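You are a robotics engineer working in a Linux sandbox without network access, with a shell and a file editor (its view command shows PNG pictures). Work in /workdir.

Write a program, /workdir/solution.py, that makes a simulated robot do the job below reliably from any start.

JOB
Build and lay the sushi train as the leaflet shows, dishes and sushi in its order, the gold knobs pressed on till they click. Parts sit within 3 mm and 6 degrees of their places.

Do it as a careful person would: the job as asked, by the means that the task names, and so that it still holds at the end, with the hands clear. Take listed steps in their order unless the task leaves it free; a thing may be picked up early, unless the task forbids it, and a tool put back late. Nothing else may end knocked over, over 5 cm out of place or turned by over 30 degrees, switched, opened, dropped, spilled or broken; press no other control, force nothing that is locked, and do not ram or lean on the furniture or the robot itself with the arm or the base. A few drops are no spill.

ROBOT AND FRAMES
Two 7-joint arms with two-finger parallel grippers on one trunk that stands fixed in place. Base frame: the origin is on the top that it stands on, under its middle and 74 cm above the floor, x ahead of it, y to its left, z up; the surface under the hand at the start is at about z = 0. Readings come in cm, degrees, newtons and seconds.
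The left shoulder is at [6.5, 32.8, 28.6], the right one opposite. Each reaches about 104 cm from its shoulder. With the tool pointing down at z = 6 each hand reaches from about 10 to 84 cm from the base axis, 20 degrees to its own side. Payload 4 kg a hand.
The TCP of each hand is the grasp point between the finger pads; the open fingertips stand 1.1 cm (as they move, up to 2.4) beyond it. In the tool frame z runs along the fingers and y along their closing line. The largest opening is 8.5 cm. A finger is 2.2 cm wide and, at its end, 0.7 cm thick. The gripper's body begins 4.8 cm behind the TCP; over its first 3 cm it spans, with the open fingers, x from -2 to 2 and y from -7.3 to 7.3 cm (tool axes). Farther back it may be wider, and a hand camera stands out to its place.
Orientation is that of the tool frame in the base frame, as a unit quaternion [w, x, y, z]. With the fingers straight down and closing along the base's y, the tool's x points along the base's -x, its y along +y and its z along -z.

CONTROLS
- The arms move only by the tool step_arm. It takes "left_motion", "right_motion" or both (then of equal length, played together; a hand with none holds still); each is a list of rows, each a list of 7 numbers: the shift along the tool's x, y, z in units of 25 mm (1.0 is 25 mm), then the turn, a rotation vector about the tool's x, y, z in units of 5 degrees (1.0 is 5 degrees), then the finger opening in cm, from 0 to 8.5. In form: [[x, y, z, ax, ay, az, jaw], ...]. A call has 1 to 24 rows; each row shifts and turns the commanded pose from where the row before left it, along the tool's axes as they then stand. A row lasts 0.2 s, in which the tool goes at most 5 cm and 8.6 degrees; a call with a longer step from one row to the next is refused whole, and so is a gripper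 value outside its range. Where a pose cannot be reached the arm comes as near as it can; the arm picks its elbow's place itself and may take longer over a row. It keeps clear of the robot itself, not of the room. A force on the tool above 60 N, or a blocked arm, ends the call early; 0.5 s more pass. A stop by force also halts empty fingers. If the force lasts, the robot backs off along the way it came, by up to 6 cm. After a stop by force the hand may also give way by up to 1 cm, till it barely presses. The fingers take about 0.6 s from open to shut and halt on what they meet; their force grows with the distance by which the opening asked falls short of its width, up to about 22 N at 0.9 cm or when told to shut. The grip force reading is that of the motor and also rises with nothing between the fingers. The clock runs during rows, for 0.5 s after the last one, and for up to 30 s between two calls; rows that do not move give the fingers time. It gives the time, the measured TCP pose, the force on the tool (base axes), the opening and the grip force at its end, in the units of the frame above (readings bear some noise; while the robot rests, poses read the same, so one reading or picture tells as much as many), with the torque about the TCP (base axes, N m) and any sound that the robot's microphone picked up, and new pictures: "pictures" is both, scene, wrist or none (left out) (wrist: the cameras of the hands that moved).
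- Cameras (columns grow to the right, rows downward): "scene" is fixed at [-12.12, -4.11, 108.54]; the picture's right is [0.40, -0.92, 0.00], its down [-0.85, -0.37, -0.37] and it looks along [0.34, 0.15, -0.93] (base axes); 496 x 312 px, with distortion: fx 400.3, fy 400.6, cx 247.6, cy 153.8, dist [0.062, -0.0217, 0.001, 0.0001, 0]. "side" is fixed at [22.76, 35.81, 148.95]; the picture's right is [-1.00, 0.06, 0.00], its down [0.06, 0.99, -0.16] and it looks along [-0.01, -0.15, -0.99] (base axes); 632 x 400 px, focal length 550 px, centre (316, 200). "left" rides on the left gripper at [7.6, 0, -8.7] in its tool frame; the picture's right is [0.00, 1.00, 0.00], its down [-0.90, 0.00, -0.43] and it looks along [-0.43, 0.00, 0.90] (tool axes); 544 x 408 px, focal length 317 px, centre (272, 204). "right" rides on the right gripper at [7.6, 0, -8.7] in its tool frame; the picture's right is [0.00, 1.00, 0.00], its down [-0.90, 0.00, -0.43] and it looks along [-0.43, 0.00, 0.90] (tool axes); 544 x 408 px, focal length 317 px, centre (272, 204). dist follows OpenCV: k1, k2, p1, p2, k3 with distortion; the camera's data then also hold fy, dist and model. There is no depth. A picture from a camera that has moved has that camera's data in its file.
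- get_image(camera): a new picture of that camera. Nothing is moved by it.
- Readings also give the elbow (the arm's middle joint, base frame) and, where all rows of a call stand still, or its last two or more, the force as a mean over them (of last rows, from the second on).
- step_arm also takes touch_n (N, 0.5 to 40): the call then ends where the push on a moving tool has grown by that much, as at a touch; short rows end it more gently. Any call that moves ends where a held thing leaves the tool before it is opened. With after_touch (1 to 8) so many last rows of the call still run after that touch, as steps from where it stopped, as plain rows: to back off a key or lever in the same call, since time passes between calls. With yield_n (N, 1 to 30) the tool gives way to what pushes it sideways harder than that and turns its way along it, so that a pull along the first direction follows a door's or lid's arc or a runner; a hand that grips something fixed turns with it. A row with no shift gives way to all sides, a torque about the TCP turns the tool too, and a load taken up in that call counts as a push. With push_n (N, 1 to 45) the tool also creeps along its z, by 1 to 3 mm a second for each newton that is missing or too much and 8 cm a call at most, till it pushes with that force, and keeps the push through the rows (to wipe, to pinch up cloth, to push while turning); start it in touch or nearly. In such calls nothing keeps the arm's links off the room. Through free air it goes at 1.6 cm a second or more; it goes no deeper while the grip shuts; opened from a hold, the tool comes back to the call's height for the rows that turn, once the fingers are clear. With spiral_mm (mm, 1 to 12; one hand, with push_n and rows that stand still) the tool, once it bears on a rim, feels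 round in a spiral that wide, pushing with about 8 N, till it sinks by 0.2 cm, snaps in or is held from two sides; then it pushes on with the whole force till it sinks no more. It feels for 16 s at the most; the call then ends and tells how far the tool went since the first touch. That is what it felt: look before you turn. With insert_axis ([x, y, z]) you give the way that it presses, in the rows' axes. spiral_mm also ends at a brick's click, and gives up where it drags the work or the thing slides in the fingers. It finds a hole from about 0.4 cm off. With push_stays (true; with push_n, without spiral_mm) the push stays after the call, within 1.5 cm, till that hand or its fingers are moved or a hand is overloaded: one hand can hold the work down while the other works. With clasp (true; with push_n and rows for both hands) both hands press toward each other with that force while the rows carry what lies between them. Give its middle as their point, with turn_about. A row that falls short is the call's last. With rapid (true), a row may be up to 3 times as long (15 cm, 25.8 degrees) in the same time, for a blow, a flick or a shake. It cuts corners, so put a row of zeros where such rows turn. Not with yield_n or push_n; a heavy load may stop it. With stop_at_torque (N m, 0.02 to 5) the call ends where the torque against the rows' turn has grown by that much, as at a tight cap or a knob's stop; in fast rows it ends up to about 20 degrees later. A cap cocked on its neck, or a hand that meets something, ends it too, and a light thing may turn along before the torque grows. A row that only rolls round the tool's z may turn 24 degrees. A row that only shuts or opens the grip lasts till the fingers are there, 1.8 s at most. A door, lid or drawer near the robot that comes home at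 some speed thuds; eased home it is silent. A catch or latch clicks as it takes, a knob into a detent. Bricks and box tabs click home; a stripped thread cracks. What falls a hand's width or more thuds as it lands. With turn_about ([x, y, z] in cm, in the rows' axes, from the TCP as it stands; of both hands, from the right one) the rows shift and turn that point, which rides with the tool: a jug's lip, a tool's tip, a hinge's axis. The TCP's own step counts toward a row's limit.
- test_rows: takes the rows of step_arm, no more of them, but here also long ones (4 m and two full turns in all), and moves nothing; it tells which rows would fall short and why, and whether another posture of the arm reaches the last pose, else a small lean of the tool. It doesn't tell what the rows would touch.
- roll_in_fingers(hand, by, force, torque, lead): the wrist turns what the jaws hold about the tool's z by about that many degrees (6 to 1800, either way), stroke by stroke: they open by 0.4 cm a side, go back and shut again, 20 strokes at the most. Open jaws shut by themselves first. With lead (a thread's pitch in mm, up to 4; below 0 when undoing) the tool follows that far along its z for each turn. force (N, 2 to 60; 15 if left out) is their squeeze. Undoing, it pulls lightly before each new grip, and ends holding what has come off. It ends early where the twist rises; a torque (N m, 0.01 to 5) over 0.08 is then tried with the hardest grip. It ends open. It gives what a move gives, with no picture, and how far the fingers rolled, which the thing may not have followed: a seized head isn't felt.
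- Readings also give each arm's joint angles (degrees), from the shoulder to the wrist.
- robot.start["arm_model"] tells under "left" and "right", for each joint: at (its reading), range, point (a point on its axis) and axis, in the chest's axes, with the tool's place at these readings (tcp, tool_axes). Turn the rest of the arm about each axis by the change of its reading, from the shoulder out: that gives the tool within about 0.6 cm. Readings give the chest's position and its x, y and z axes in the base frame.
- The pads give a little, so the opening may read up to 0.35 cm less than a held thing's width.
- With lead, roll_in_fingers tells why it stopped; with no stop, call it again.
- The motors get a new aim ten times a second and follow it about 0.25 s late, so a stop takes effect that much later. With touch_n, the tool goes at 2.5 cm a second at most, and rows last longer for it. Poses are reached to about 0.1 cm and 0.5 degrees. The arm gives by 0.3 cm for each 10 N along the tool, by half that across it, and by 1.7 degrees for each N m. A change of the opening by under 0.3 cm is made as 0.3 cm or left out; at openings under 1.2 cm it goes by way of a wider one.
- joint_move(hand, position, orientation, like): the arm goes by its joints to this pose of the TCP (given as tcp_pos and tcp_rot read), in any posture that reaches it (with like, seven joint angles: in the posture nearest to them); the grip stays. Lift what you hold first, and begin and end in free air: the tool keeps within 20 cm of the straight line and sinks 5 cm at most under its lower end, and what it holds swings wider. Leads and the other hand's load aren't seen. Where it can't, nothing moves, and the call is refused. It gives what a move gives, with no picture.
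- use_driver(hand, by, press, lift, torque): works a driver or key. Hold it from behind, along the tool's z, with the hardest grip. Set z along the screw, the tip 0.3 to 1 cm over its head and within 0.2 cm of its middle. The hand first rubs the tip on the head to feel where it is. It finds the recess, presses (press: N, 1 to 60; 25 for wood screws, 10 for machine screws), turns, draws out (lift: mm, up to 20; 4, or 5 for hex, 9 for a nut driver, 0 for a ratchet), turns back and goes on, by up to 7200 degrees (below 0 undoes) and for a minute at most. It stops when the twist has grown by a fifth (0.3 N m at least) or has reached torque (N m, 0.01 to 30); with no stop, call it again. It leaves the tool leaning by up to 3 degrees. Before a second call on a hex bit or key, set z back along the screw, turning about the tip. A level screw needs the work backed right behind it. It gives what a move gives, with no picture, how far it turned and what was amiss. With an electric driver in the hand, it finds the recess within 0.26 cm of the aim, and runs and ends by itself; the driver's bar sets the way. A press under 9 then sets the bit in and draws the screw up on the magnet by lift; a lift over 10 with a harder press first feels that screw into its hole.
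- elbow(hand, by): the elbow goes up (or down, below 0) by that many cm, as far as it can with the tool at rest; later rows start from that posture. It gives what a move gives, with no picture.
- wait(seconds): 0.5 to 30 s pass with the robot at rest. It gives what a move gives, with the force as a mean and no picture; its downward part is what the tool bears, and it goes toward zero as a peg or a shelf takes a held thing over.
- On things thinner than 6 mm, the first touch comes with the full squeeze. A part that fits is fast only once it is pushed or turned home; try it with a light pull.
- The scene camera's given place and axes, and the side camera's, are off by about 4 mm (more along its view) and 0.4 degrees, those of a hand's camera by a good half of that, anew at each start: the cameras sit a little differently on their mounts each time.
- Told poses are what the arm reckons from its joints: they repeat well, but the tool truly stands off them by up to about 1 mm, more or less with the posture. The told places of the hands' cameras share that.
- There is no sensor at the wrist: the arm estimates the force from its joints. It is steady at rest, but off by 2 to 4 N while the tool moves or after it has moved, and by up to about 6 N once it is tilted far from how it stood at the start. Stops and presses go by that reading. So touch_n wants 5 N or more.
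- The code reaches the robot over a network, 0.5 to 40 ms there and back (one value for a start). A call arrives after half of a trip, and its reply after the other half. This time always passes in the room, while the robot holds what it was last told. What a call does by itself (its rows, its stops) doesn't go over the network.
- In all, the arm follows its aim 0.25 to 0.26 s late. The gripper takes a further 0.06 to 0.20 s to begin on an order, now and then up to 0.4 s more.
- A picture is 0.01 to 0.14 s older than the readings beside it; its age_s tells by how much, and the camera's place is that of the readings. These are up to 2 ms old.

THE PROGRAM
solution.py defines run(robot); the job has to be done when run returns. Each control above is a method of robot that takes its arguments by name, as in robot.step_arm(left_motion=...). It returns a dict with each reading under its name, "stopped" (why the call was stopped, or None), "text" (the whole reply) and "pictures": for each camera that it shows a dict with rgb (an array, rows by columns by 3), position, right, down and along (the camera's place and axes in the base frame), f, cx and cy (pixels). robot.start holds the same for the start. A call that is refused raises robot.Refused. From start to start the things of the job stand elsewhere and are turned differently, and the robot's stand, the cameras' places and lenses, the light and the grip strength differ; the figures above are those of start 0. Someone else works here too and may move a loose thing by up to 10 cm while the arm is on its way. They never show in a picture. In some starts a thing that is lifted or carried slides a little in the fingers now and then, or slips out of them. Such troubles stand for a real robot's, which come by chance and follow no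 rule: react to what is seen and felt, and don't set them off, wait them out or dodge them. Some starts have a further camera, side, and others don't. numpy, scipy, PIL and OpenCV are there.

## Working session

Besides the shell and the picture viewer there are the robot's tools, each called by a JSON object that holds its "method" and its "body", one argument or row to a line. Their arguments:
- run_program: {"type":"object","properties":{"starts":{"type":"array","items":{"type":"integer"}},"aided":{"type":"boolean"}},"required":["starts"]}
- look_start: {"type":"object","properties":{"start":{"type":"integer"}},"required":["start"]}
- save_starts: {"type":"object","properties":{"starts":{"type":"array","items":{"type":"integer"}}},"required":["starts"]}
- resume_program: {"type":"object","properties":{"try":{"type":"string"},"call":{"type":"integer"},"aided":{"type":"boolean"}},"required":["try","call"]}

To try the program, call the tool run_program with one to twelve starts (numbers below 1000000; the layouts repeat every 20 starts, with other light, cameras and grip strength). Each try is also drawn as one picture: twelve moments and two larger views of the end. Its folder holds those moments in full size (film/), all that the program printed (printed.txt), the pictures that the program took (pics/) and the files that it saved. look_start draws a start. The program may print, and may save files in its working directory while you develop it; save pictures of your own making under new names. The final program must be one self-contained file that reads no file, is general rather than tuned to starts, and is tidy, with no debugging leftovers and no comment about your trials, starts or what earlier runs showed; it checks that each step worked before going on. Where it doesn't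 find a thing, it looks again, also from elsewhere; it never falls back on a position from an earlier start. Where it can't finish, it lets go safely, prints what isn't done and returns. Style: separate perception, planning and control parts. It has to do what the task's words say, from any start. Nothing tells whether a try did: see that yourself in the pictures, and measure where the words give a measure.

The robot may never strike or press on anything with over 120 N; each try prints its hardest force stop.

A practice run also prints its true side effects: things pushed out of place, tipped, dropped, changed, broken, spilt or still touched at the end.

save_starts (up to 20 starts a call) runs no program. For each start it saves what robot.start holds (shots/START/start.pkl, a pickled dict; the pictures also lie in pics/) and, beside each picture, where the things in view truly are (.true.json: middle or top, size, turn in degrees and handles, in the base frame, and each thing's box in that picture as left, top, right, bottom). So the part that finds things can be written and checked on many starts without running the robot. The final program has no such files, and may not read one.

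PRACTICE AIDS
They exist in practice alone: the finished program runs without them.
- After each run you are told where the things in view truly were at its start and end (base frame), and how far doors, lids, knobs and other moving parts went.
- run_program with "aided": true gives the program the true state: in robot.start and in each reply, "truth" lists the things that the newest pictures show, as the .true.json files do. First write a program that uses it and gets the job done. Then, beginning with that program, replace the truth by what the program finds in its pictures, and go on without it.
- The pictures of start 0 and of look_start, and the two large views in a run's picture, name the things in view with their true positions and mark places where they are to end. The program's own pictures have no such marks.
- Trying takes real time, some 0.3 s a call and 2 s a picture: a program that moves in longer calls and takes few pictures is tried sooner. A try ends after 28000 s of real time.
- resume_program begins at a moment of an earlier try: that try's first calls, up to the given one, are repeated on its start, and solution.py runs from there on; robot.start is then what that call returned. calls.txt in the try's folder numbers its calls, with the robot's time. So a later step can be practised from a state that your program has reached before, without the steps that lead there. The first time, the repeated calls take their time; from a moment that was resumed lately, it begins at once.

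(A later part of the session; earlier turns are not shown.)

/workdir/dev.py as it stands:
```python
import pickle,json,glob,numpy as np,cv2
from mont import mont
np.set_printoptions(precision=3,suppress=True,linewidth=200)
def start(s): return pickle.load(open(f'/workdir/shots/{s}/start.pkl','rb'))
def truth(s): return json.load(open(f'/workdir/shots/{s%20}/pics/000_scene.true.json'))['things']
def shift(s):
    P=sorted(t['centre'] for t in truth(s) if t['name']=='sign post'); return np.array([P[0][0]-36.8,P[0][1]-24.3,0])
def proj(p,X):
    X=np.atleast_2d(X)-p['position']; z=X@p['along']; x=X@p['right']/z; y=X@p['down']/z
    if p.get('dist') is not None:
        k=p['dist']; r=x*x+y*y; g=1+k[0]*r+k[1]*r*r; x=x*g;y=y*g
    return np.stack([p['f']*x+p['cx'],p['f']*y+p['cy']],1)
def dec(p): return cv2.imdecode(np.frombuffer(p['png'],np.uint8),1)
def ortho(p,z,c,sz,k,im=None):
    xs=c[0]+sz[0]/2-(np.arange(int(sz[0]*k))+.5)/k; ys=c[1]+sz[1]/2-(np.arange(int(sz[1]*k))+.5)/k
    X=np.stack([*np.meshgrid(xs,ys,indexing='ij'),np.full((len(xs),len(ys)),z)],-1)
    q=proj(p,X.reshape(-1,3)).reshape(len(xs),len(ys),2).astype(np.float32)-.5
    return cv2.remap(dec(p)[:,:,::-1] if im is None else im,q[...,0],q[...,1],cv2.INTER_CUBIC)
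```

```bash
cd /workdir; cat src/60_planning.py
```

```text
# ======================================================================================
# Planning: postures, routes, viewpoints and grasps
# ======================================================================================

SWIVELS = np.array([0, -15, 15, -30, 30, -48, 48])
HOVER, SPARES, RELEASE = 5.0, (1.6, 0.7), 0.7

Stance = namedtuple('Stance', 'hand tool joints')
Grasp = namedtuple('Grasp', 'part hand hold width opening hover')
Grasp.__doc__ = """hold: the part's pose in the tool frame; hover: the stance from which the hand comes at it."""


def crowding(gap, least, ample):
    """A cost that is zero for an ample gap, rises to one and is infinite below the least."""
    return np.where(gap < least, np.inf, np.clip((ample - gap) / (ample - least), 0, 1) ** 2)


def leaning_cost(tools):
    """A cost that grows with the tool's lean from straight down, and is infinite beyond the most."""
    lean = 180 - tilt_of(tools)
    return np.where(lean < 63, lean / 40 + (lean / 48) ** 3, np.inf)


def cheapest(options, complaint):
    """Of pairs of a cost and a choice, the choice that costs least."""
    options = [option for option in options if np.isfinite(option[0])]
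    if not options:
        raise NoWay(complaint)
    return min(options, key=lambda option: option[0])[1]


def shortest_path(lengths):
    """Nodes of the shortest way from node 0 to node 1, or None."""
    best, before = np.full(len(lengths), np.inf), {}
    best[0], waiting = 0, set(range(len(lengths)))
    while 1 in waiting:
        node = min(waiting, key=lambda k: best[k])
        if np.isinf(best[node]):
            return None
        waiting.remove(node)
        for k in np.flatnonzero(best[node] + lengths[node] < best):
            best[k], before[k] = best[node] + lengths[node, k], node
    path = [1]
    while path[0]:
        path.insert(0, int(before[path[0]]))
    return path


def in_stages(start, goal):
    """Stances that divide a swing so that each tilts the hand only a little; a loaded arm then goes straight."""
    tools = forward_kinematics(goal.hand, np.linspace(start, goal.joints, 20))[2]
    tilting = np.degrees(np.linalg.norm(np.diff(tools[:, 2, :3], axis=0), axis=1).sum())
    stages = np.linspace(start, goal.joints, 2 + int(tilting / 21))[1:-1]
    return [Stance(goal.hand, forward_kinematics(goal.hand, joints)[2], joints) for joints in stages] + [goal]


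def load_spheres(kind, hold):
    """Spheres, in the tool frame, that cover a held part."""
    rows = []
    for solid in placed(hold, kind.solids):
        half = solid.half + [solid.radius, solid.radius, 0]
        size = max(half.min(), 0.7)
        grids = [np.linspace(-1, 1, 2 * int(h / size) - 1) * (h - size) if h >= 2 * size else [0] for h in half]
        radius = np.linalg.norm(np.where(half >= 2 * size, np.minimum(half, size), half))
        rows += [(*centre, radius) for centre in apply(solid.pose, list(product(*grids)))]
    return np.array(rows)


def gripping(grip, azimuth, pitch, offset, depth):
    """The tool's pose(s) in the frame of a part that it grips."""
    return (grip.frame @ turn('z', azimuth) @ turn('y', pitch) @ DOWN
            @ shift(offset, 0, depth - fingertip(grip.width)))


def grip_styles(grip, pose, offsets):
    """The ways to use a grip from above, in batches with the plainest first: prices, holds and their styles.

    Holds of one style are alike when it comes to setting the part down.
    """
    rows = np.array(list(product(grip.azimuths, range(-180, 180, 10), offsets, grip.depths)))
    tools = gripping(grip, *rows.T)
    roll, ranks = np.abs(pose @ tools)[:, 2, 1], np.arange(len(rows)) % len(grip.depths)
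    prices = leaning_cost(pose @ tools) + 8 * roll ** 2 + 4.8 * rows[:, 2] ** 2 + 0.8 * ranks
    order = [k for k in np.argsort(prices.round(3), kind='stable') if np.isfinite(prices[k]) and roll[k] < 0.3]
    batches = [order[k:k + 24] for k in range(0, len(order), 24)]
    if tilt_of(pose) < 1:
        rows[:, 0] = grip.azimuths[0]
    return [(prices[batch], inverse(tools[batch]), rows[batch]) for batch in batches]


def end_grips(kind):
    """Grips across a part's height, for one that lies on its side."""
    if kind is SIGN:
        return [Grip(shift(x) @ turn('x', 90), kind.height, (0, 180), (0.4, 0.1)) for x in (-POST_Y, POST_Y)]
    return [Grip(turn('x', 90), kind.height, (0, 180), (0.35, 0.15))] if kind.height < 6 else []


def fittings(kind, goal):
    """Placements into a goal pose. A placement gives, for a hold, tool poses and what each of them costs."""
    poses = goal @ turn('z', np.arange(0, 360, kind.period or 15))
    return lambda hold: (poses @ inverse(hold), np.zeros(len(poses)))


class Roadmap:
    """Free stances of one arm, joined by swings that are straight in the joints; the first two are a move's ends."""

    def __init__(self, planner, start, goal, spheres):
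        scene = planner.scene
        self.planner, self.hand, self.spheres = planner, goal.hand, spheres
        self.solids = scene.things() + scene.ground() + planner.surroundings(goal.hand) + MOUNTS
        self.nodes, self.verdicts = [start, goal], {}
        self.margins = [min(gap - 0.15, 1.5) for gap in self.gaps(np.array([start.joints, goal.joints]))]

    def gaps(self, joints):
        centres = apply(forward_kinematics(self.hand, joints)[2], self.spheres[:, :3])
        return np.minimum(clearance(self.solids, centres, self.spheres[:, 3], 2.0),
                          self.planner.limb_gap(self.hand, joints))

    def add(self, joints):
        """Take in a stance if it is free; tells whether it is."""
        tool = forward_kinematics(self.hand, joints)[2]
        free = (tool[2, 2] < -0.42 and tool[2, 3] < 34 and ((joints > JOINT_LOW) & (joints < JOINT_HIGH)).all()
                and not self.planner.is_barred(self.hand, joints) and self.gaps(joints[None])[0] > 1.7)
        if free:
            self.nodes.append(Stance(self.hand, tool, joints))
            self.margins.append(1.5)
        return free

    def clear(self, i, j):
        """Whether the swing between two nodes keeps its distance; it may be as tight as a move's end, but not for long."""
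        if (i, j) not in self.verdicts:
            start, way = self.nodes[i].joints, self.nodes[j].joints - self.nodes[i].joints
            steps = np.linspace(0, 1, 3 + int(np.abs(way)[:6].max() / 1.2 + abs(way[6]) / 6))
            gaps, least = self.gaps(start + steps[:, None] * way), min(self.margins[i], self.margins[j])
            self.verdicts[i, j] = self.verdicts[j, i] = gaps.min() >= least and np.median(gaps) >= min(least + 0.7, 1.5)
        return self.verdicts[i, j]

    def shortest(self, among):
        """The stances along the shortest clear way that leads through some of these nodes, or None."""
        nodes = [self.nodes[k] for k in among]
        joints, places = np.array([node.joints for node in nodes]), np.array([origin(node.tool) for node in nodes])
        lengths = (np.abs(joints[:, None] - joints).max(-1) + np.linalg.norm(places[:, None] - places, axis=-1)
                   + 25 + places[:, 2] / 2)
        while path := shortest_path(lengths):
            blocked = next(((i, j) for i, j in zip(path, path[1:]) if not self.clear(among[i], among[j])), None)
            if blocked is None:
                return [nodes[k] for k in path[1:]]
            lengths[blocked] = lengths[blocked[::-1]] = np.inf
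        return None

    def explore(self):
        """Grow random trees from both ends until they meet; tells the ends and the nodes on the way between them."""
        trees = [{0: []}, {1: []}]
        for _ in range(2000):
            own, other_side = (self.nodes[RANDOM.choice(list(tree))].joints for tree in trees)
            tip = self.extend(trees[0], own + RANDOM.random() ** 2 * (other_side - own) + RANDOM.normal(0, 16, 7), 2)
            other_tip = self.extend(trees[1], self.nodes[tip].joints, 8)
            if self.clear(tip, other_tip):
                return [0, 1] + trees[0][tip] + trees[1][other_tip]
            trees.reverse()
        return [0, 1]

    def extend(self, tree, aim, steps):
        """Grow a tree, which lists the way to each of its nodes, towards some joint angles; tells the last node."""
        tip = min(tree, key=lambda k: np.linalg.norm(self.nodes[k].joints - aim))
        for _ in range(steps):
            way, new = aim - self.nodes[tip].joints, len(self.nodes)
            if not (self.add(self.nodes[tip].joints + way / max(np.abs(way).max() / 18, 1.2)) and self.clear(tip, new)):
                break
            tree[new], tip = tree[tip] + [new], new
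        return tip


class Planner:
    """Finds collision-free ways for either arm in the scene as it is believed to be."""

    def __init__(self, scene, arms, other_joints):
        """other_joints tells, for a hand, how its arm stands while the other one works."""
        self.scene, self.arms, self.other_joints = scene, arms, other_joints

    def surroundings(self, hand):
        joints = self.other_joints(other(hand))
        return self.scene.room() + TRUNK + ([] if joints is None else arm_solids(other(hand), joints))

    def limb_gap(self, hand, joints):
        elbow, wrist, tool = forward_kinematics(hand, joints)
        gap = clearance(self.surroundings(hand) + [TABLE], limb_centres(hand, elbow, wrist), LIMB_RADIUS)
        return np.minimum(gap, folding_gap(hand, elbow, tool) - 1)

    def is_barred(self, hand, joints):
        barred = np.reshape(self.arms.barred[hand], (-1, 7))
        return (np.abs(joints[..., None, :] - barred).max(-1) < 10).any(-1)

    def postures(self, hand, tools):
        """Joint angles (n x k x 7) and a cost (n) for n straight moves through k tool poses each."""
        joints = inverse_kinematics(hand, tools[:, None], SWIVELS[:, None])
        valid = (np.ptp(joints, axis=2) < 45).all(-1) & ~self.is_barred(hand, joints[:, :, 0])
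        cost = np.full(valid.shape, np.inf)
        if valid.any():
            spare = np.minimum(joints[valid] - JOINT_LOW, JOINT_HIGH - joints[valid]).min((1, 2))
            cost[valid] = 2 * crowding(self.limb_gap(hand, joints[valid]).min(1), 1.0, 5) + crowding(spare, 0, 12)
        cost += (SWIVELS / 50) ** 2
        return joints[np.arange(len(tools)), cost.argmin(1)], cost.min(1)

    def hand_cost(self, hand, tools, opening, things, least=0.15, ample=1.0):
        """Cost of the hand's nearness to anything at each tool pose."""
        spheres = hand_spheres(opening)
        centres, radii = apply(tools, spheres[:, :3]), spheres[:, 3]
        body = np.where(spheres[:, 2] < -4, 0.35, 0.0)
        return (crowding(clearance(things, centres, radii + body, ample), least, ample)
                + crowding(clearance(self.surroundings(hand), centres, radii + 3 * body, 2.0), 0.3, 2.0)
                + crowding(clearance(self.scene.ground(), centres, radii + body, 0.4), 0.08, 0.2))

    def effort(self, hand, joints):
        return np.abs(joints - self.arms.joints(hand)).max(-1) / 180

    def stance(self, hand, tools):
        """The easiest stance at one of some tool poses."""
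        joints, cost = self.postures(hand, tools[:, None])
        return cheapest([(c, Stance(hand, tool, q[0])) for c, tool, q in zip(cost, tools, joints)],
                        f'no posture for the {hand} arm')

    def parking(self, hand):
        places = self.scene.board @ shift(np.array([-3, 1, -7]), 47 * SIDE[hand], 22)
        return self.stance(hand, places @ turn('z', 180) @ DOWN)

    def route(self, goal, spheres):
        """Stances to swing through, so that the spheres on the tool and the arm stay clear."""
        hand = goal.hand
        roadmap = Roadmap(self, Stance(hand, self.arms.tool(hand), self.arms.joints(hand)), goal, spheres)
        if roadmap.clear(0, 1):
            return [goal]
        for joints in self.waypoints(roadmap.nodes[0], goal):
            roadmap.add(joints)
        path = roadmap.shortest(range(len(roadmap.nodes))) or roadmap.shortest(roadmap.explore())
        if not path:
            self.arms.bar(goal)
            raise Barred(f'no clear route for the {hand} hand')
        return path

    def waypoints(self, start, goal):
        """Joint angles above a move's ends, between them and on the way so far."""
        hand, tools, middle = goal.hand, [], (origin(start.tool) + origin(goal.tool)) / 2
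        for end in (start.tool, goal.tool):
            level = turn('z', heading_of(end[:3, 1]) - 90) @ DOWN
            tools += [moved_to(end, [*end[:2, 3], z]) for z in (17, 21.5, 26, 30) if z > end[2, 3] + 1]
            tools += [raised(end, 4), raised(end, -5), raised(end, -11)]
            for x, y in (middle[:2], end[:2, 3] - [7, 0], (self.scene.board[0, 3] - 10, middle[1]),
                         (self.scene.board[0, 3] - 12, end[1, 3])):
                tools += [moved_to(level, [x, y, height]) for height in (15, 20, 24, 28)]
        joints, cost = self.postures(hand, np.array(tools)[:, None])
        return [stance.joints for stance in self.arms.trail[hand][-8:]] + list(joints[np.isfinite(cost), 0])

    def viewpoint(self, target, reach, hands=HANDS, best_slant=20, headings=range(0, 360, 20), apart=(), part=None):
        """A stance from which a hand's camera sees the target, from a direction unlike those in apart."""
        heading, slant, stretch = np.array(list(product(headings, (-15, 0, 10, 20, 30, 42, 55), (1, 1.2, 1.45)))).T
        tools = turn('z', heading) @ turn('y', 25.5 - slant) @ DOWN
        cameras = tools @ CAMERA_MOUNT
        sight = unit(cameras[:, :3, 2] - 0.05 * cameras[:, :3, 1])
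        tools = moved_to(tools, target - (reach * stretch)[:, None] * sight - origin(cameras))
        rays = target - sight[:, None] * np.linspace(2.2, 15, 20)[:, None]
        common = 3 * (stretch - 1) + 4 * np.clip(1.2 - clearance(self.scene.things(part), rays, 0, 1.2), 0, 1.5)
        common += ((slant - best_slant) / 22) ** 2
        for direction in apart:
            common += 16 * np.clip(sight @ unit(direction) - 0.75, 0, 1)
        options = []
        for hand in hands:
            joints, cost = self.postures(hand, tools[:, None])
            fit = np.isfinite(cost)
            if fit.any():
                cost = (cost + common + self.effort(hand, joints[:, 0]))[fit] + self.hand_cost(
                    hand, tools[fit], self.arms.jaw[hand], self.scene.things(), 1.5, 3.0)
                cost += self.crossing(hand, target)
                options.append((cost.min(), Stance(hand, tools[fit][cost.argmin()], joints[fit][cost.argmin(), 0])))
        return cheapest(options, 'no place to look from')

    def crossing(self, hand, point):
        """Cost of reaching over to the other hand's side."""
        return 0.04 * max(0, -SIDE[hand] * (point[1] - self.scene.board[1, 3]))

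    def descents(self, hand, tools, width, spare, rise, things, own=()):
        """Cost and hover joints of coming straight down to each tool pose, with the jaws round a part and in sight."""
        joints, cost = self.postures(hand, np.stack([raised(tools, rise), tools], 1))
        for height, opening, solids in ((0, width, things), (0, width + spare, things),
                                        (rise / 3, width + spare, things), (rise, width + spare, [*things, *own])):
            fit = np.isfinite(cost)
            if fit.any():
                cost[fit] += self.hand_cost(hand, raised(tools[fit], height), opening, solids)
        tips, eyes = apply(tools, fingertip(width) * EZ), origin(raised(tools, rise) @ CAMERA_MOUNT)
        rays = np.concatenate([np.linspace(start, eyes, 12, axis=1)[:, 3:] for start in (tips, tips + rise * EZ)], 1)
        return cost + np.clip(1.2 - clearance(things, rays, 0.0, 1.2), 0, 2), joints[:, 0]

    def deliveries(self, part, hand, hold, width, placements, rise):
        """Tool poses that set a held part down, their costs and the joints that hover above them."""
        tools, costs = placements(hold)
        costs = costs + leaning_cost(tools)
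        fit = np.isfinite(costs)
        if not fit.any():
            return tools[:0], costs[:0], []
        cost, joints = self.descents(hand, tools[fit], width, RELEASE, rise, self.scene.things(part))
        return tools[fit], cost + costs[fit], joints

    def delivery(self, grasp, placements, rise):
        """The stance from which a held part is lowered by rise into the best of some placements."""
        tools, costs, joints = self.deliveries(grasp.part, grasp.hand, grasp.hold, grasp.width, placements, rise)
        return cheapest([(cost + self.effort(grasp.hand, q), Stance(grasp.hand, raised(tool, rise), q))
                         for tool, cost, q in zip(tools, costs, joints)], f'no way to set the {grasp.part.name} down')

    def grasp(self, part, grips, placements=None, rise=HOVER, offsets=(0, -0.5, 0.5), spares=SPARES):
        """The best grasp of a part that also suits one of the placements.

        offsets: from the middle of the pads; spares: how much wider than the part the jaws may come down.
        """
        things, options = self.scene.things(part), [(np.inf, None)]
        poses = [part.pose] + [part.pose @ turn('x', 180)] * bool(part.kind.flips and tilt_of(part.pose) > 45)

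        @lru_cache(maxsize=None)
        def onward_cost(hand, number, *style):
            hold = inverse(gripping(grips[number], *style))
            return min(self.deliveries(part, hand, hold, grips[number].width, placements, rise)[1], default=np.inf)

        batches = [(*batch, number, pose) for number, grip in enumerate(grips) for pose in poses
                   for batch in grip_styles(grip, pose, offsets)]
        for (prices, holds, styles, number, pose), hand, spare in product(
                sorted(batches, key=lambda batch: batch[0][0]), HANDS, spares):
            width, prices = grips[number].width, prices + self.crossing(hand, origin(pose)) + 0.7 * (spare < 1)
            if prices[0] >= options[-1][0]:
                continue
            tools = pose @ inverse(holds)
            costs, joints = self.descents(hand, tools, width, spare, HOVER, things, part.solids())
            costs = np.nan_to_num(costs + prices + self.effort(hand, joints), nan=np.inf, posinf=np.inf)
            for k in np.argsort(costs):
                if costs[k] < options[-1][0] and placements:
                    costs[k] += onward_cost(hand, number, *styles[k])
                if costs[k] < options[-1][0]:
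                    hover = Stance(hand, raised(tools[k], HOVER), joints[k])
                    options.append((costs[k], Grasp(part, hand, holds[k], width, width + spare, hover)))
        return cheapest(options, f'no way to grasp the {part.name}')

    def free_spots(self, part, near, count=4):
        """Points on the board with the most room round them, and a cost for each."""
        grid = np.array([(x, s * y, BOARD_TOP) for x in range(-11, 12, 2) for y in range(19, 36, 2) for s in (-1, 1)])
        points = apply(self.scene.board, grid)
        room = clearance(self.scene.things(part) + placed(self.scene.board, [LABEL]), points[:, None] + EZ / 2, 0.0, 9.0)
        costs = (9 - room) / 3 + np.linalg.norm(points - near, axis=1) / 25
        costs += np.clip(part.radius + 2 - (BOARD_HALF - np.abs(grid[:, :2])).min(1), 0, 9) / 6
        spots = []
        for k in np.argsort(costs):
            if len(spots) < count and all(np.linalg.norm(points[k] - point) > 6.5 for point, _ in spots):
                spots.append((points[k], costs[k] / 2))
        return spots

    def restings(self, part, near, up=EZ):
        """Placements on a free spot of the board, with about this direction of the part upward."""
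        things, spots = self.scene.things(part), self.free_spots(part, near)
        heading, lean = np.array(list(product(range(0, 360, 30), range(-60, 61, 10)))).T
        turns = turn('z', heading) @ turn('y', lean) @ DOWN
        foot = part.hull[part.hull[:, 2] < part.hull[:, 2].min() + 0.02]
        slack = 0.6 * np.degrees(np.arctan2(foot[:, 1].max(), part.kind.height / 2)) if up[2] > 0.9 else 15

        def placements(hold):
            misses = np.degrees(np.arccos(np.clip((turns @ hold)[:, 2, :3] @ up, -1, 1))) / slack
            poses = np.concatenate([moved_to(turns[misses < 1] @ hold, point) for point, _ in spots])
            costs = np.concatenate([2 * misses[misses < 1] ** 2 + cost for _, cost in spots])
            if len(poses):
                poses = raised(poses, BOARD_TOP - apply(poses, part.hull)[..., 2].min(1))
                points = apply(poses, part.hull[::4])
                costs += crowding(clearance(things, points, 0.0, 3.0), 1.2, 3.0)
                costs[(self.scene.level(points, 1.5) != BOARD_TOP).any(1)] = np.inf
            return poses @ inverse(hold), costs

        return placements

    def righting(self, part):
        """A grasp and placements that stand a part upright on the board or, failing that, bring it into the open."""
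        near, up = origin(part.pose), part.pose[2, :3]
        choices = [(part.kind.grips, EZ)]
        if tilt_of(part.pose) > 150 and part.kind.name != 'dish':
            choices += [(part.kind.grips, EY), (part.kind.grips, EX)]
        if tilt_of(part.pose) > 45:
            choices += [(part.kind.grips, up), (end_grips(part.kind), up)]
        for offsets, (grips, way) in product(((0, -0.5, 0.5), (-0.85, 0.85)), choices):
            placements = self.restings(part, near, way)
            try:
                return self.grasp(part, grips, placements, offsets=offsets), placements
            except NoWay:
                continue
        raise NoWay(f'no way to grasp the {part.name}')

    def dragging(self, part):
        """A stance with the shut fingers above a part that lies hemmed in, and a shift that draws it into the open."""
        points, ways, things = apply(part.pose, part.hull), circle(3, 0, 16), self.scene.things(part)
        solids = things + self.scene.room() + TRUNK + MOUNTS + self.scene.ground()[1:] * bool(points[:, 2].min() < 1)
        way = ways[sum(clearance(solids, points + share * ways[:, None]) / share for share in (0.3, 1)).argmax()]
        top = part.pose[2, 3] + 0.25 if part.kind is SIGN else points[:, 2].max()
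        tools = shift(*part.pose[:2, 3], top + fingertip(0)) @ turn('z', np.arange(0, 360, 15)) @ DOWN
        options = []
        for hand in HANDS:
            costs, joints = self.descents(hand, tools, 0, 0, HOVER, things)
            costs += self.descents(hand, shift(*way) @ tools, 0, 0, HOVER, things)[0] + self.effort(hand, joints)
            options += [(cost, Stance(hand, raised(tool, HOVER), q)) for cost, tool, q in zip(costs, tools, joints)]
        return cheapest(options, f'no way to get at the {part.name}'), way

    def handover(self, grasp):
        """A stance that offers the sign, held by a tube's ends, and the other hand's hold of its panel there."""
        giver, taker, grip = grasp.hand, other(grasp.hand), SIGN.grips[0]
        points = [point for point, _ in self.free_spots(grasp.part, origin(self.arms.tool(giver)))]
        poses = np.array([shift(*point[:2], z) @ turn('z', heading) @ turn('x', roll) for point in points
                          for z in (9, 14) for heading in range(0, 360, 15) for roll in (-45, 45)])
        poses = poses[(poses[:, 1, 2] * SIDE[taker] > 0.5) & ((poses @ inverse(grasp.hold))[:, 2, 2] < -0.5)]
        things, giving = self.scene.things(), poses @ inverse(grasp.hold)
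        joints, common = self.postures(giver, np.stack([giving, giving @ shift(z=-HOVER)], 1))
        common += (self.hand_cost(giver, giving, grasp.opening, things, 1.0, 3.0) + poses[:, 2, 3] / 10
                   + crowding(clearance(things, apply(poses, grasp.part.hull[::4])), 1.5, 3.0))
        options = []
        for azimuth in grip.azimuths:
            hold = inverse(gripping(grip, azimuth, 0, 0, grip.depths[0]))
            taking = poses @ inverse(hold)
            costs = (common + self.postures(taker, np.stack([taking @ shift(z=-HOVER), taking], 1))[1]
                     + self.hand_cost(taker, taking, 3.0, things, 1.0, 3.0))
            options += [(cost, (Stance(giver, tool, q[0]), hold)) for cost, tool, q in zip(costs, giving, joints)]
        return cheapest(options, 'no place to hand the sign over')
```

```bash
cd /workdir; export OMP_NUM_THREADS=1 OPENBLAS_NUM_THREADS=1; cat lg.py | head -30; python3 lg.py 035_start117 6 7 8 9 10 11 12 13 14
```

```text
"""Reading the logs of whole tries."""
from dev import *
import solution as S, sys, time
def read(run):
    L=[]
    with open(f'/workdir/runs/{run}/log.pkl','rb') as f:
        while True:
            try: L.append(pickle.load(f))
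            except EOFError: break
    for p in L: p['mounts']=L[-1]['mounts']; p['gains']=L[-1]['gains']
    return L
def shot(p): return S.Shot(p['hand'],dict(p,rgb=dec(p)),p['tool'],[S.Solid(*s) for s in p['solids']])
def view(p): s=shot(p); return S.View(s.picture,s.tool@p['mounts'][s.hand],s.solids)
_ST=None
def scene(p,L=None):
    global _ST
    _ST=_ST or S.leaflet_steps(); sc=S.Scene(); sc.board,sc.base,sc.leaflet=p['board'],p['base'],p['leaflet']; sc.parts=[s.part for s in _ST]; sc.steps={s.part.name:s for s in _ST}
    for q,(n,pose,done) in zip(sc.parts,p['poses']): q.pose,q.done=pose,done
    return sc
def bgr(v,g=.7): return (255*v.image[...,::-1]**g).astype(np.uint8).copy()
def outline(im,v,part,pose,k=1,org=(0,0),col=(255,0,255)):
    for lo,up,_ in part.kind.lofts:
        if len(lo)==2 or np.ptp(up,axis=0).max()>.1: cv2.polylines(im,[np.int32(((v.project(S.apply(pose,up))-org)*k-.5)*8)],True,col,1,cv2.LINE_AA,3)
def crop(v,part,pose,half=64,k=1.25,text='',more=()):
    c=v.project(S.origin(pose)).astype(int); im=cv2.getRectSubPix(bgr(v),(2*half,2*half),(c[0]-.5,c[1]-.5)); im=cv2.resize(im,None,fx=k,fy=k,interpolation=cv2.INTER_CUBIC)
    o=im.copy(); outline(o,v,part,pose,k,c-half)
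    for P in more: outline(o,v,part,P,k,c-half,(0,255,0))
    im=cv2.addWeighted(im,.6,o,.4,0); cv2.putText(im,text,(0,10),0,.38,(255,255,255)); return im
if __name__=='__main__':
    L=read(sys.argv[1]); I=[]
```

```bash
cd /workdir; cat src/50_finding.py
```

```text
# ======================================================================================
# Perception: finding the parts
# ======================================================================================

Match = namedtuple('Match', 'part pose quality merit area claim')
Match.__doc__ = """quality: near 1 where all that is seen of a part looks like it, below 0 where it is not there;
merit: the evidence summed over its pixels, less a share for an unlikely pose; area: the number of those pixels;
claim: like merit, but with all pixels weighing the same, so that different parts can be compared."""

FAINT, FOUND, CLEAR = 0.1, 0.2, 0.38
RANDOM = np.random.default_rng(0)
FLAT, LEANING = np.array([1, 1, 0, 0, 0, 1.0]), np.array([1, 1, 0, 1, 1, 1.0])


def merit(match):
    return match.merit


def strength(match):
    return match.claim * np.sqrt(max(match.quality, 0))


class Judge:
    """Scores poses of one part, near a given place, against what some sights show."""

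    def __init__(self, part, sights, scene, centre, slack=2.0):
        self.part, self.scene, self.windows = part, scene, []
        space = solid_corners(box(shift(*centre), *[part.radius + slack] * 2, min(part.radius, 5.5) + 1))
        for sight in sights:
            window = sight.view.window(space)
            if window and sight.view.depth_of(centre) < 45:
                maps, depths = sight.evidence(part.surfaces, scene.others(part), window)
                maps = np.pad([cv2.GaussianBlur(values, (0, 0), 1.0) for values in maps], ((0, 0), (1, 1), (1, 1)))
                corner = np.array([window[1].start, window[0].start])
                self.windows.append((sight.view, corner - 1, maps, np.pad(depths + 0.15, 1)))

    def scores(self, poses, skin):
        scores, areas = np.zeros((2, len(poses)))
        for view, corner, maps, depths in self.windows:
            to_camera = inverse(view.camera) @ poses
            facing = np.float32(origin(inverse(to_camera))) @ skin.facets.T - (skin.facets * skin.points).sum(1)
            front = facing.max(0) > 0
            to_camera = np.float32(to_camera[:, :3])
            x, y, z = np.moveaxis(to_camera[..., :3] @ skin.points[front].T + to_camera[..., 3:], 1, 0)
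            scale = np.float32(view.focal) / np.maximum(z, 1)
            columns, rows = (np.clip(across * scale + np.float32(middle), 0, size - 1).astype(np.int32)
                             for across, middle, size in zip((x, y), view.centre - corner, depths.shape[::-1]))
            cells = rows * depths.shape[1] + columns
            pixels = np.maximum(facing[:, front], 0) * skin.weights[front] * scale ** 3 * (z < depths.take(cells))
            scores += (pixels * maps.take(cells + skin.surfaces[front] * depths.size)).sum(1) / view.focal
            areas += pixels.sum(1) / view.focal
        points = apply(poses, self.part.hull[::2])
        sunken = (self.scene.level(points, 0.55 if skin is self.part.rough else 0.25) > points[..., 2] + 0.3).mean(1)
        return scores / SURE - 2 * sunken * areas, areas

    def match(self, pose):
        skin = self.part.fine
        (score,), (area,) = self.scores(pose[None], skin)
        (plain_score,), (plain_area,) = self.scores(pose[None], skin._replace(weights=np.ones_like(skin.weights)))
        tilt, steepest = tilt_of(pose), 85 if self.part.kind.name == 'dish' else 110
        oddness = 0.03 * (tilt > 1) + 0.05 * (tilt > steepest)
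        if not self.rests_flat(pose):
            oddness += 0.15 if self.slant(pose) < min(17, 33 / self.part.radius) else 0.03
        elif self.scene.level(origin(pose), -0.3) < apply(pose, self.part.hull)[:, 2].min() - 1:
            oddness += 0.15
        return Match(self.part, pose, score / (area + 120), score - oddness * area, area, plain_score - oddness * plain_area)

    def slant(self, pose):
        """By how much the pose(s) differ from a way to rest on something level."""
        rests = spin(self.part.kind.rests)
        if self.part.kind.period:
            return np.degrees(np.arccos(np.minimum(np.abs(pose[..., 2, :3] @ rests[:, 2, :3].T).max(-1), 1)))
        return np.abs(tilt_of(pose)[..., None] - tilt_of(rests)).min(-1)

    def rests_flat(self, pose):
        return self.slant(pose) < 0.01

    def settled(self, poses):
        """The poses let down onto what lies beneath them."""
        points = apply(poses, self.part.hull)
        return raised(poses, (self.scene.level(points, 0.1) - points[..., 2]).max(-1))

    def refine(self, pose, spread, skin, rounds=7, settle=False, axes=shift(), stiffness=0.0):
        """The best match near a pose, by the cross-entropy method.

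        spread: how far to search in shifts along, and turns about, the axes; stiffness: the share of the
        best possible score that a change by the whole spread costs.
        """
        spread, axes = np.array(spread, float), moved_to(axes, 0)

        def posed(changes):
            changes = changes * spread
            turned = axes @ spin(changes[:, 3:]) @ axes.T @ moved_to(pose, 0)
            poses = moved_to(turned, origin(pose) + apply(axes, changes[:, :3]))
            return self.settled(poses) if settle else poses

        mean, covariance = np.zeros(6), np.eye(6)
        for _ in range(rounds):
            noise = RANDOM.normal(size=(12 + 4 * np.count_nonzero(spread), 6)) @ np.linalg.cholesky(covariance).T
            changes = (mean + np.vstack([noise, -noise])) * (spread != 0)
            scores, areas = self.scores(posed(changes), skin)
            costs = stiffness * areas.max() * (changes ** 2).sum(1) - scores
            best = changes[np.argsort(costs)[:len(changes) // 5]]
            covariance = 0.3 * covariance + 0.7 * (best - mean).T @ (best - mean) / len(best) + 1e-6 * np.eye(6)
            mean = best.mean(0)
        return self.match(posed(mean[None])[0])

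    def spread(self, reach, angle):
        return np.array([reach] * 3 + [angle * min(1, 3 / self.part.radius)] * 3)

    def grown_from(self, poses, tries=2):
        """The matches that grow from the best of these resting poses; beside an edge the part may also lean."""
        scores = self.scores(poses, self.part.rough)[0]
        starts = [np.where(group, scores, -np.inf).argmax() for group in (tilt_of(poses) < 1, self.rests_flat(poses))]
        for _ in range(tries):
            starts.append(scores.argmax())
            differences = np.abs(poses - poses[starts[-1]])
            scores[(differences[:, :3, 2].max(1) < 0.7) & (differences[:, :3, 3].max(1) < 1.2)] = -np.inf
        matches = [self.refine(poses[k], self.spread(0.4, 15) * FLAT, self.part.rough, 5) for k in set(starts)]
        match = max(matches, key=merit)
        if self.scene.near_step(self.part, match.pose) and match.quality > -0.3:
            matches.append(self.leaning(match.pose))
        return matches

    def leaning(self, pose):
        """The best match near a pose if the part may be tilted; a dish can come to rest at any tilt."""
        turns = moved_to(pose, 0)[None]
        if self.part.kind.name == 'dish':
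            tilt, heading = np.array(list(product(range(0, 81, 16), range(0, 360, 30)))).T
            turns = turn('z', heading) @ turn('y', tilt)
        elif self.part.radius > 3:
            slopes = np.outer((-7, 0, 7), np.cross(EZ, pose[:3, 0 if self.part.kind is SIGN else 2]))
            turns = spin(slopes) @ turns
        places = origin(pose) + np.vstack([np.zeros(3), circle(0.6, 0, 6)])
        poses = self.settled(np.concatenate([moved_to(turns, place) for place in places]))
        scores, matches = self.scores(poses, self.part.rough)[0], []
        for _ in range(3):
            start = poses[scores.argmax()]
            matches.append(self.refine(start, self.spread(0.3, 12) * LEANING, self.part.rough, settle=True))
            scores -= 1e6 * (poses[:, :3, 2] @ start[:3, 2] > 0.85) * np.exp(-distance(poses, start) / 4)
        return max(matches, key=merit)

    def polished(self, pose):
        """The exact match near a pose that is about right."""
        if self.rests_flat(pose):
            return self.refine(pose, self.spread(0.12, 5) * FLAT, self.part.fine, 6)
        return self.refine(pose, self.spread(0.1, 4), self.part.fine, 8, stiffness=0.002)

    def tracked(self, pose):
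        """The exact match of a part whose tilt is known."""
        free = [1, 1, not self.rests_flat(pose), 0, 0, self.part.kind.period > 0 or tilt_of(pose) > 1]
        return self.refine(pose, self.spread(0.14, 4) * free, self.part.fine, 7, stiffness=0.001)


def levelled(kind, pose):
    """The same pose of a part, but with a round one turned about its axis so that its y is level."""
    if kind.period:
        return pose
    tilt = tilt_of(pose)
    axis = -pose[:3, 2] if kind.flips and tilt > 135 else pose[:3, 2]
    heading = heading_of(axis) if tilt % 180 > 1e-3 else 0.0
    return moved_to(turn('z', heading) @ turn('y', np.degrees(np.arccos(np.clip(axis[2], -1, 1)))), origin(pose))


def resting_poses(part, scene, view, pixel, mark):
    """The ways in which a part may rest, so that a point of it shows at a pixel; a long one may slope over an edge."""
    headings = np.arange(0, 360, 20 if part.radius < 3 else 4)
    found = []
    for rest, slope in product(part.kind.rests, (0,) if part.radius < 3 else (0, -8, 8)):
        turns = turn('z', headings if part.kind.period or np.linalg.norm(rest) % 180 else headings[:1])
        turns = turns @ turn('y', slope) @ spin(rest)
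        offsets, drop = apply(turns, mark), apply(turns[0], part.hull)[:, 2].min()
        for level in (0.0, BOARD_TOP, DECK_TOP, BELT_TOP):
            poses = moved_to(turns, view.on_level(pixel, level - drop + offsets[:, 2]) - offsets)
            if slope:
                low, high = scene.level(apply(poses, np.outer((1, -1), spin(rest)[0, :3]) * slope * part.radius / 9)).T
                found.append(poses[(low == level) & (high > level)])
            else:
                borne = (scene.level(origin(poses)[:, None] + circle(0.7, 0, 8)) == level).any(1)
                found.append(poses[borne & (scene.level(origin(poses), 0.6) <= level)])
    return np.concatenate(found)


def sightings(part, sights, scene, near=None):
    """Sets of resting poses, one for each spot of the sights where one of the part's marks may be seen."""
    frame, half, count = (scene.board, SEARCH_HALF, 8) if near is None else (moved_to(shift(), near), part.radius + 3, 3)
    found = []
    for mark, paint, size in part.kind.marks:
        spots, kept = [], []
        for sight in sights:
            (values,), _ = sight.evidence([paint], scene.others(part))
            width = int(size * sight.view.focal / (sight.view.camera[2, 3] - 2)) | 1
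            values = cv2.GaussianBlur(cv2.blur(values, (width, width)), (0, 0), 1 + width / 6)
            rows, columns = np.nonzero((values == cv2.dilate(values, np.ones((width + 8,) * 2))) & (values > 0.1 * SURE))
            spots += [(value, sight.view, pixel) for pixel, value in zip(np.c_[columns, rows] + 0.5, values[rows, columns])]
        for _, view, pixel in sorted(spots, key=lambda spot: -spot[0]):
            place = view.on_level(pixel, 2.5)
            if (len(kept) < count and (np.abs(apply(inverse(frame), place)[:2]) < half).all()
                    and all(np.linalg.norm(place - earlier) > 1.5 for earlier in kept)):
                kept.append(place)
                found.append(resting_poses(part, scene, view, pixel, mark))
    return [poses for poses in found if len(poses)]


def overlap(match, other):
    """Whether two matches take up the same space."""
    if distance(match.pose, other.pose) > match.part.radius + other.part.radius:
        return False
    points = apply(other.pose, other.part.rough.points)
    return clearance(placed(match.pose, match.part.kind.solids), points, 0.0, 1.0) < 0.3


def candidates(part, sights, scene, near=None):
    """Matches for a part, near a point or anywhere in the sights; posts are looked for in their holders first."""
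    matches = []
    for x, y in HOLDERS if part.kind is POST else ():
        pose = scene.board @ shift(x, y, BOARD_TOP + POST.height / 2)
        if all(distance(pose, other.pose) > 1 for other in scene.others(part)):
            match = Judge(part, sights, scene, origin(pose)).refine(pose, FLAT * 0.15, part.rough, 4)
            matches.append(match._replace(quality=match.quality + 0.1))
    if not any(match.quality > FOUND for match in matches):
        for poses in sightings(part, sights, scene, near):
            places = origin(poses)
            centre = (places.min(0) + places.max(0)) / 2
            judge = Judge(part, sights, scene, centre, 1.5 + np.abs(places - centre).max())
            matches.append(max(judge.grown_from(poses), key=merit))
    doubts = [sum(distance(match.pose, pose) < 2 for pose in part.ruled_out) for match in matches]
    return [match._replace(quality=match.quality * 0.6 ** doubt) for match, doubt in zip(matches, doubts)
            if match.quality > FAINT and match.claim > 0.06 * match.area
            and clearance(scene.room(), apply(match.pose, part.hull)) > -0.5]


def best_choice(matches):
    """The strongest set of matches in which no part occurs twice and no two share a spot."""
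    clashes = [np.isin(np.arange(len(matches)), (i, j)) for i, j in combinations(range(len(matches)), 2)
               if matches[i].part is matches[j].part or overlap(matches[i], matches[j])]
    if not clashes:
        return matches
    choice = milp([-strength(match) for match in matches], constraints=(clashes, 0, 1), integrality=1, bounds=(0, 1))
    return [match for match, chosen in zip(matches, choice.x) if chosen > 0.5]


def find_parts(parts, sights, scene, least):
    """Give poses to the parts that the sights show.

    Each round is helped by the clear finds before it. Flask and roll, which look alike, are left to the last.
    """
    for bar in (0.55, 0.45, least):
        matches = [match for part in parts if part.pose is None for match in candidates(part, sights, scene)]
        for match in best_choice([match for match in matches if match.quality > min(least, FOUND)]):
            if match.quality > bar and (bar == least or match.part.kind not in (FLASK, ROLL)):
                accept(match, False)


def accept(match, inspected):
    part = match.part
    part.pose, part.quality, part.inspected = levelled(part.kind, match.pose), match.quality, inspected


def rivals_of(match, sights, scene):
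    """Matches of other parts for the same spot that are clearer than those for wherever else they were seen."""
    for part in scene.parts:
        if not part.done and part.kind is not match.part.kind:
            for found in candidates(part, sights, scene, origin(match.pose)):
                clearer = part.pose is None or (distance(part.pose, found.pose) > 1.5 and found.quality > part.quality)
                if clearer and found.quality > FOUND and overlap(match, found):
                    yield found


def inspect_part(part, sights, scene):
    """The exact match of a part at about the place where it is believed to be, however it may lie there."""
    judge, view = Judge(part, sights, scene, origin(part.pose), 3.0), sights[-1].view
    groups = [resting_poses(part, scene, view, view.project(origin(part.pose)), np.zeros(3))]
    groups += sightings(part, sights, scene, origin(part.pose)) if part.radius > 3 else []
    groups = [poses[distance(poses, part.pose) < 3] for poses in groups]
    matches = sorted((match for poses in groups if len(poses) for match in judge.grown_from(poses, 3)), key=merit)
    return max(map(judge.polished, [part.pose] + [match.pose for match in matches[-4:]]), key=merit)
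```

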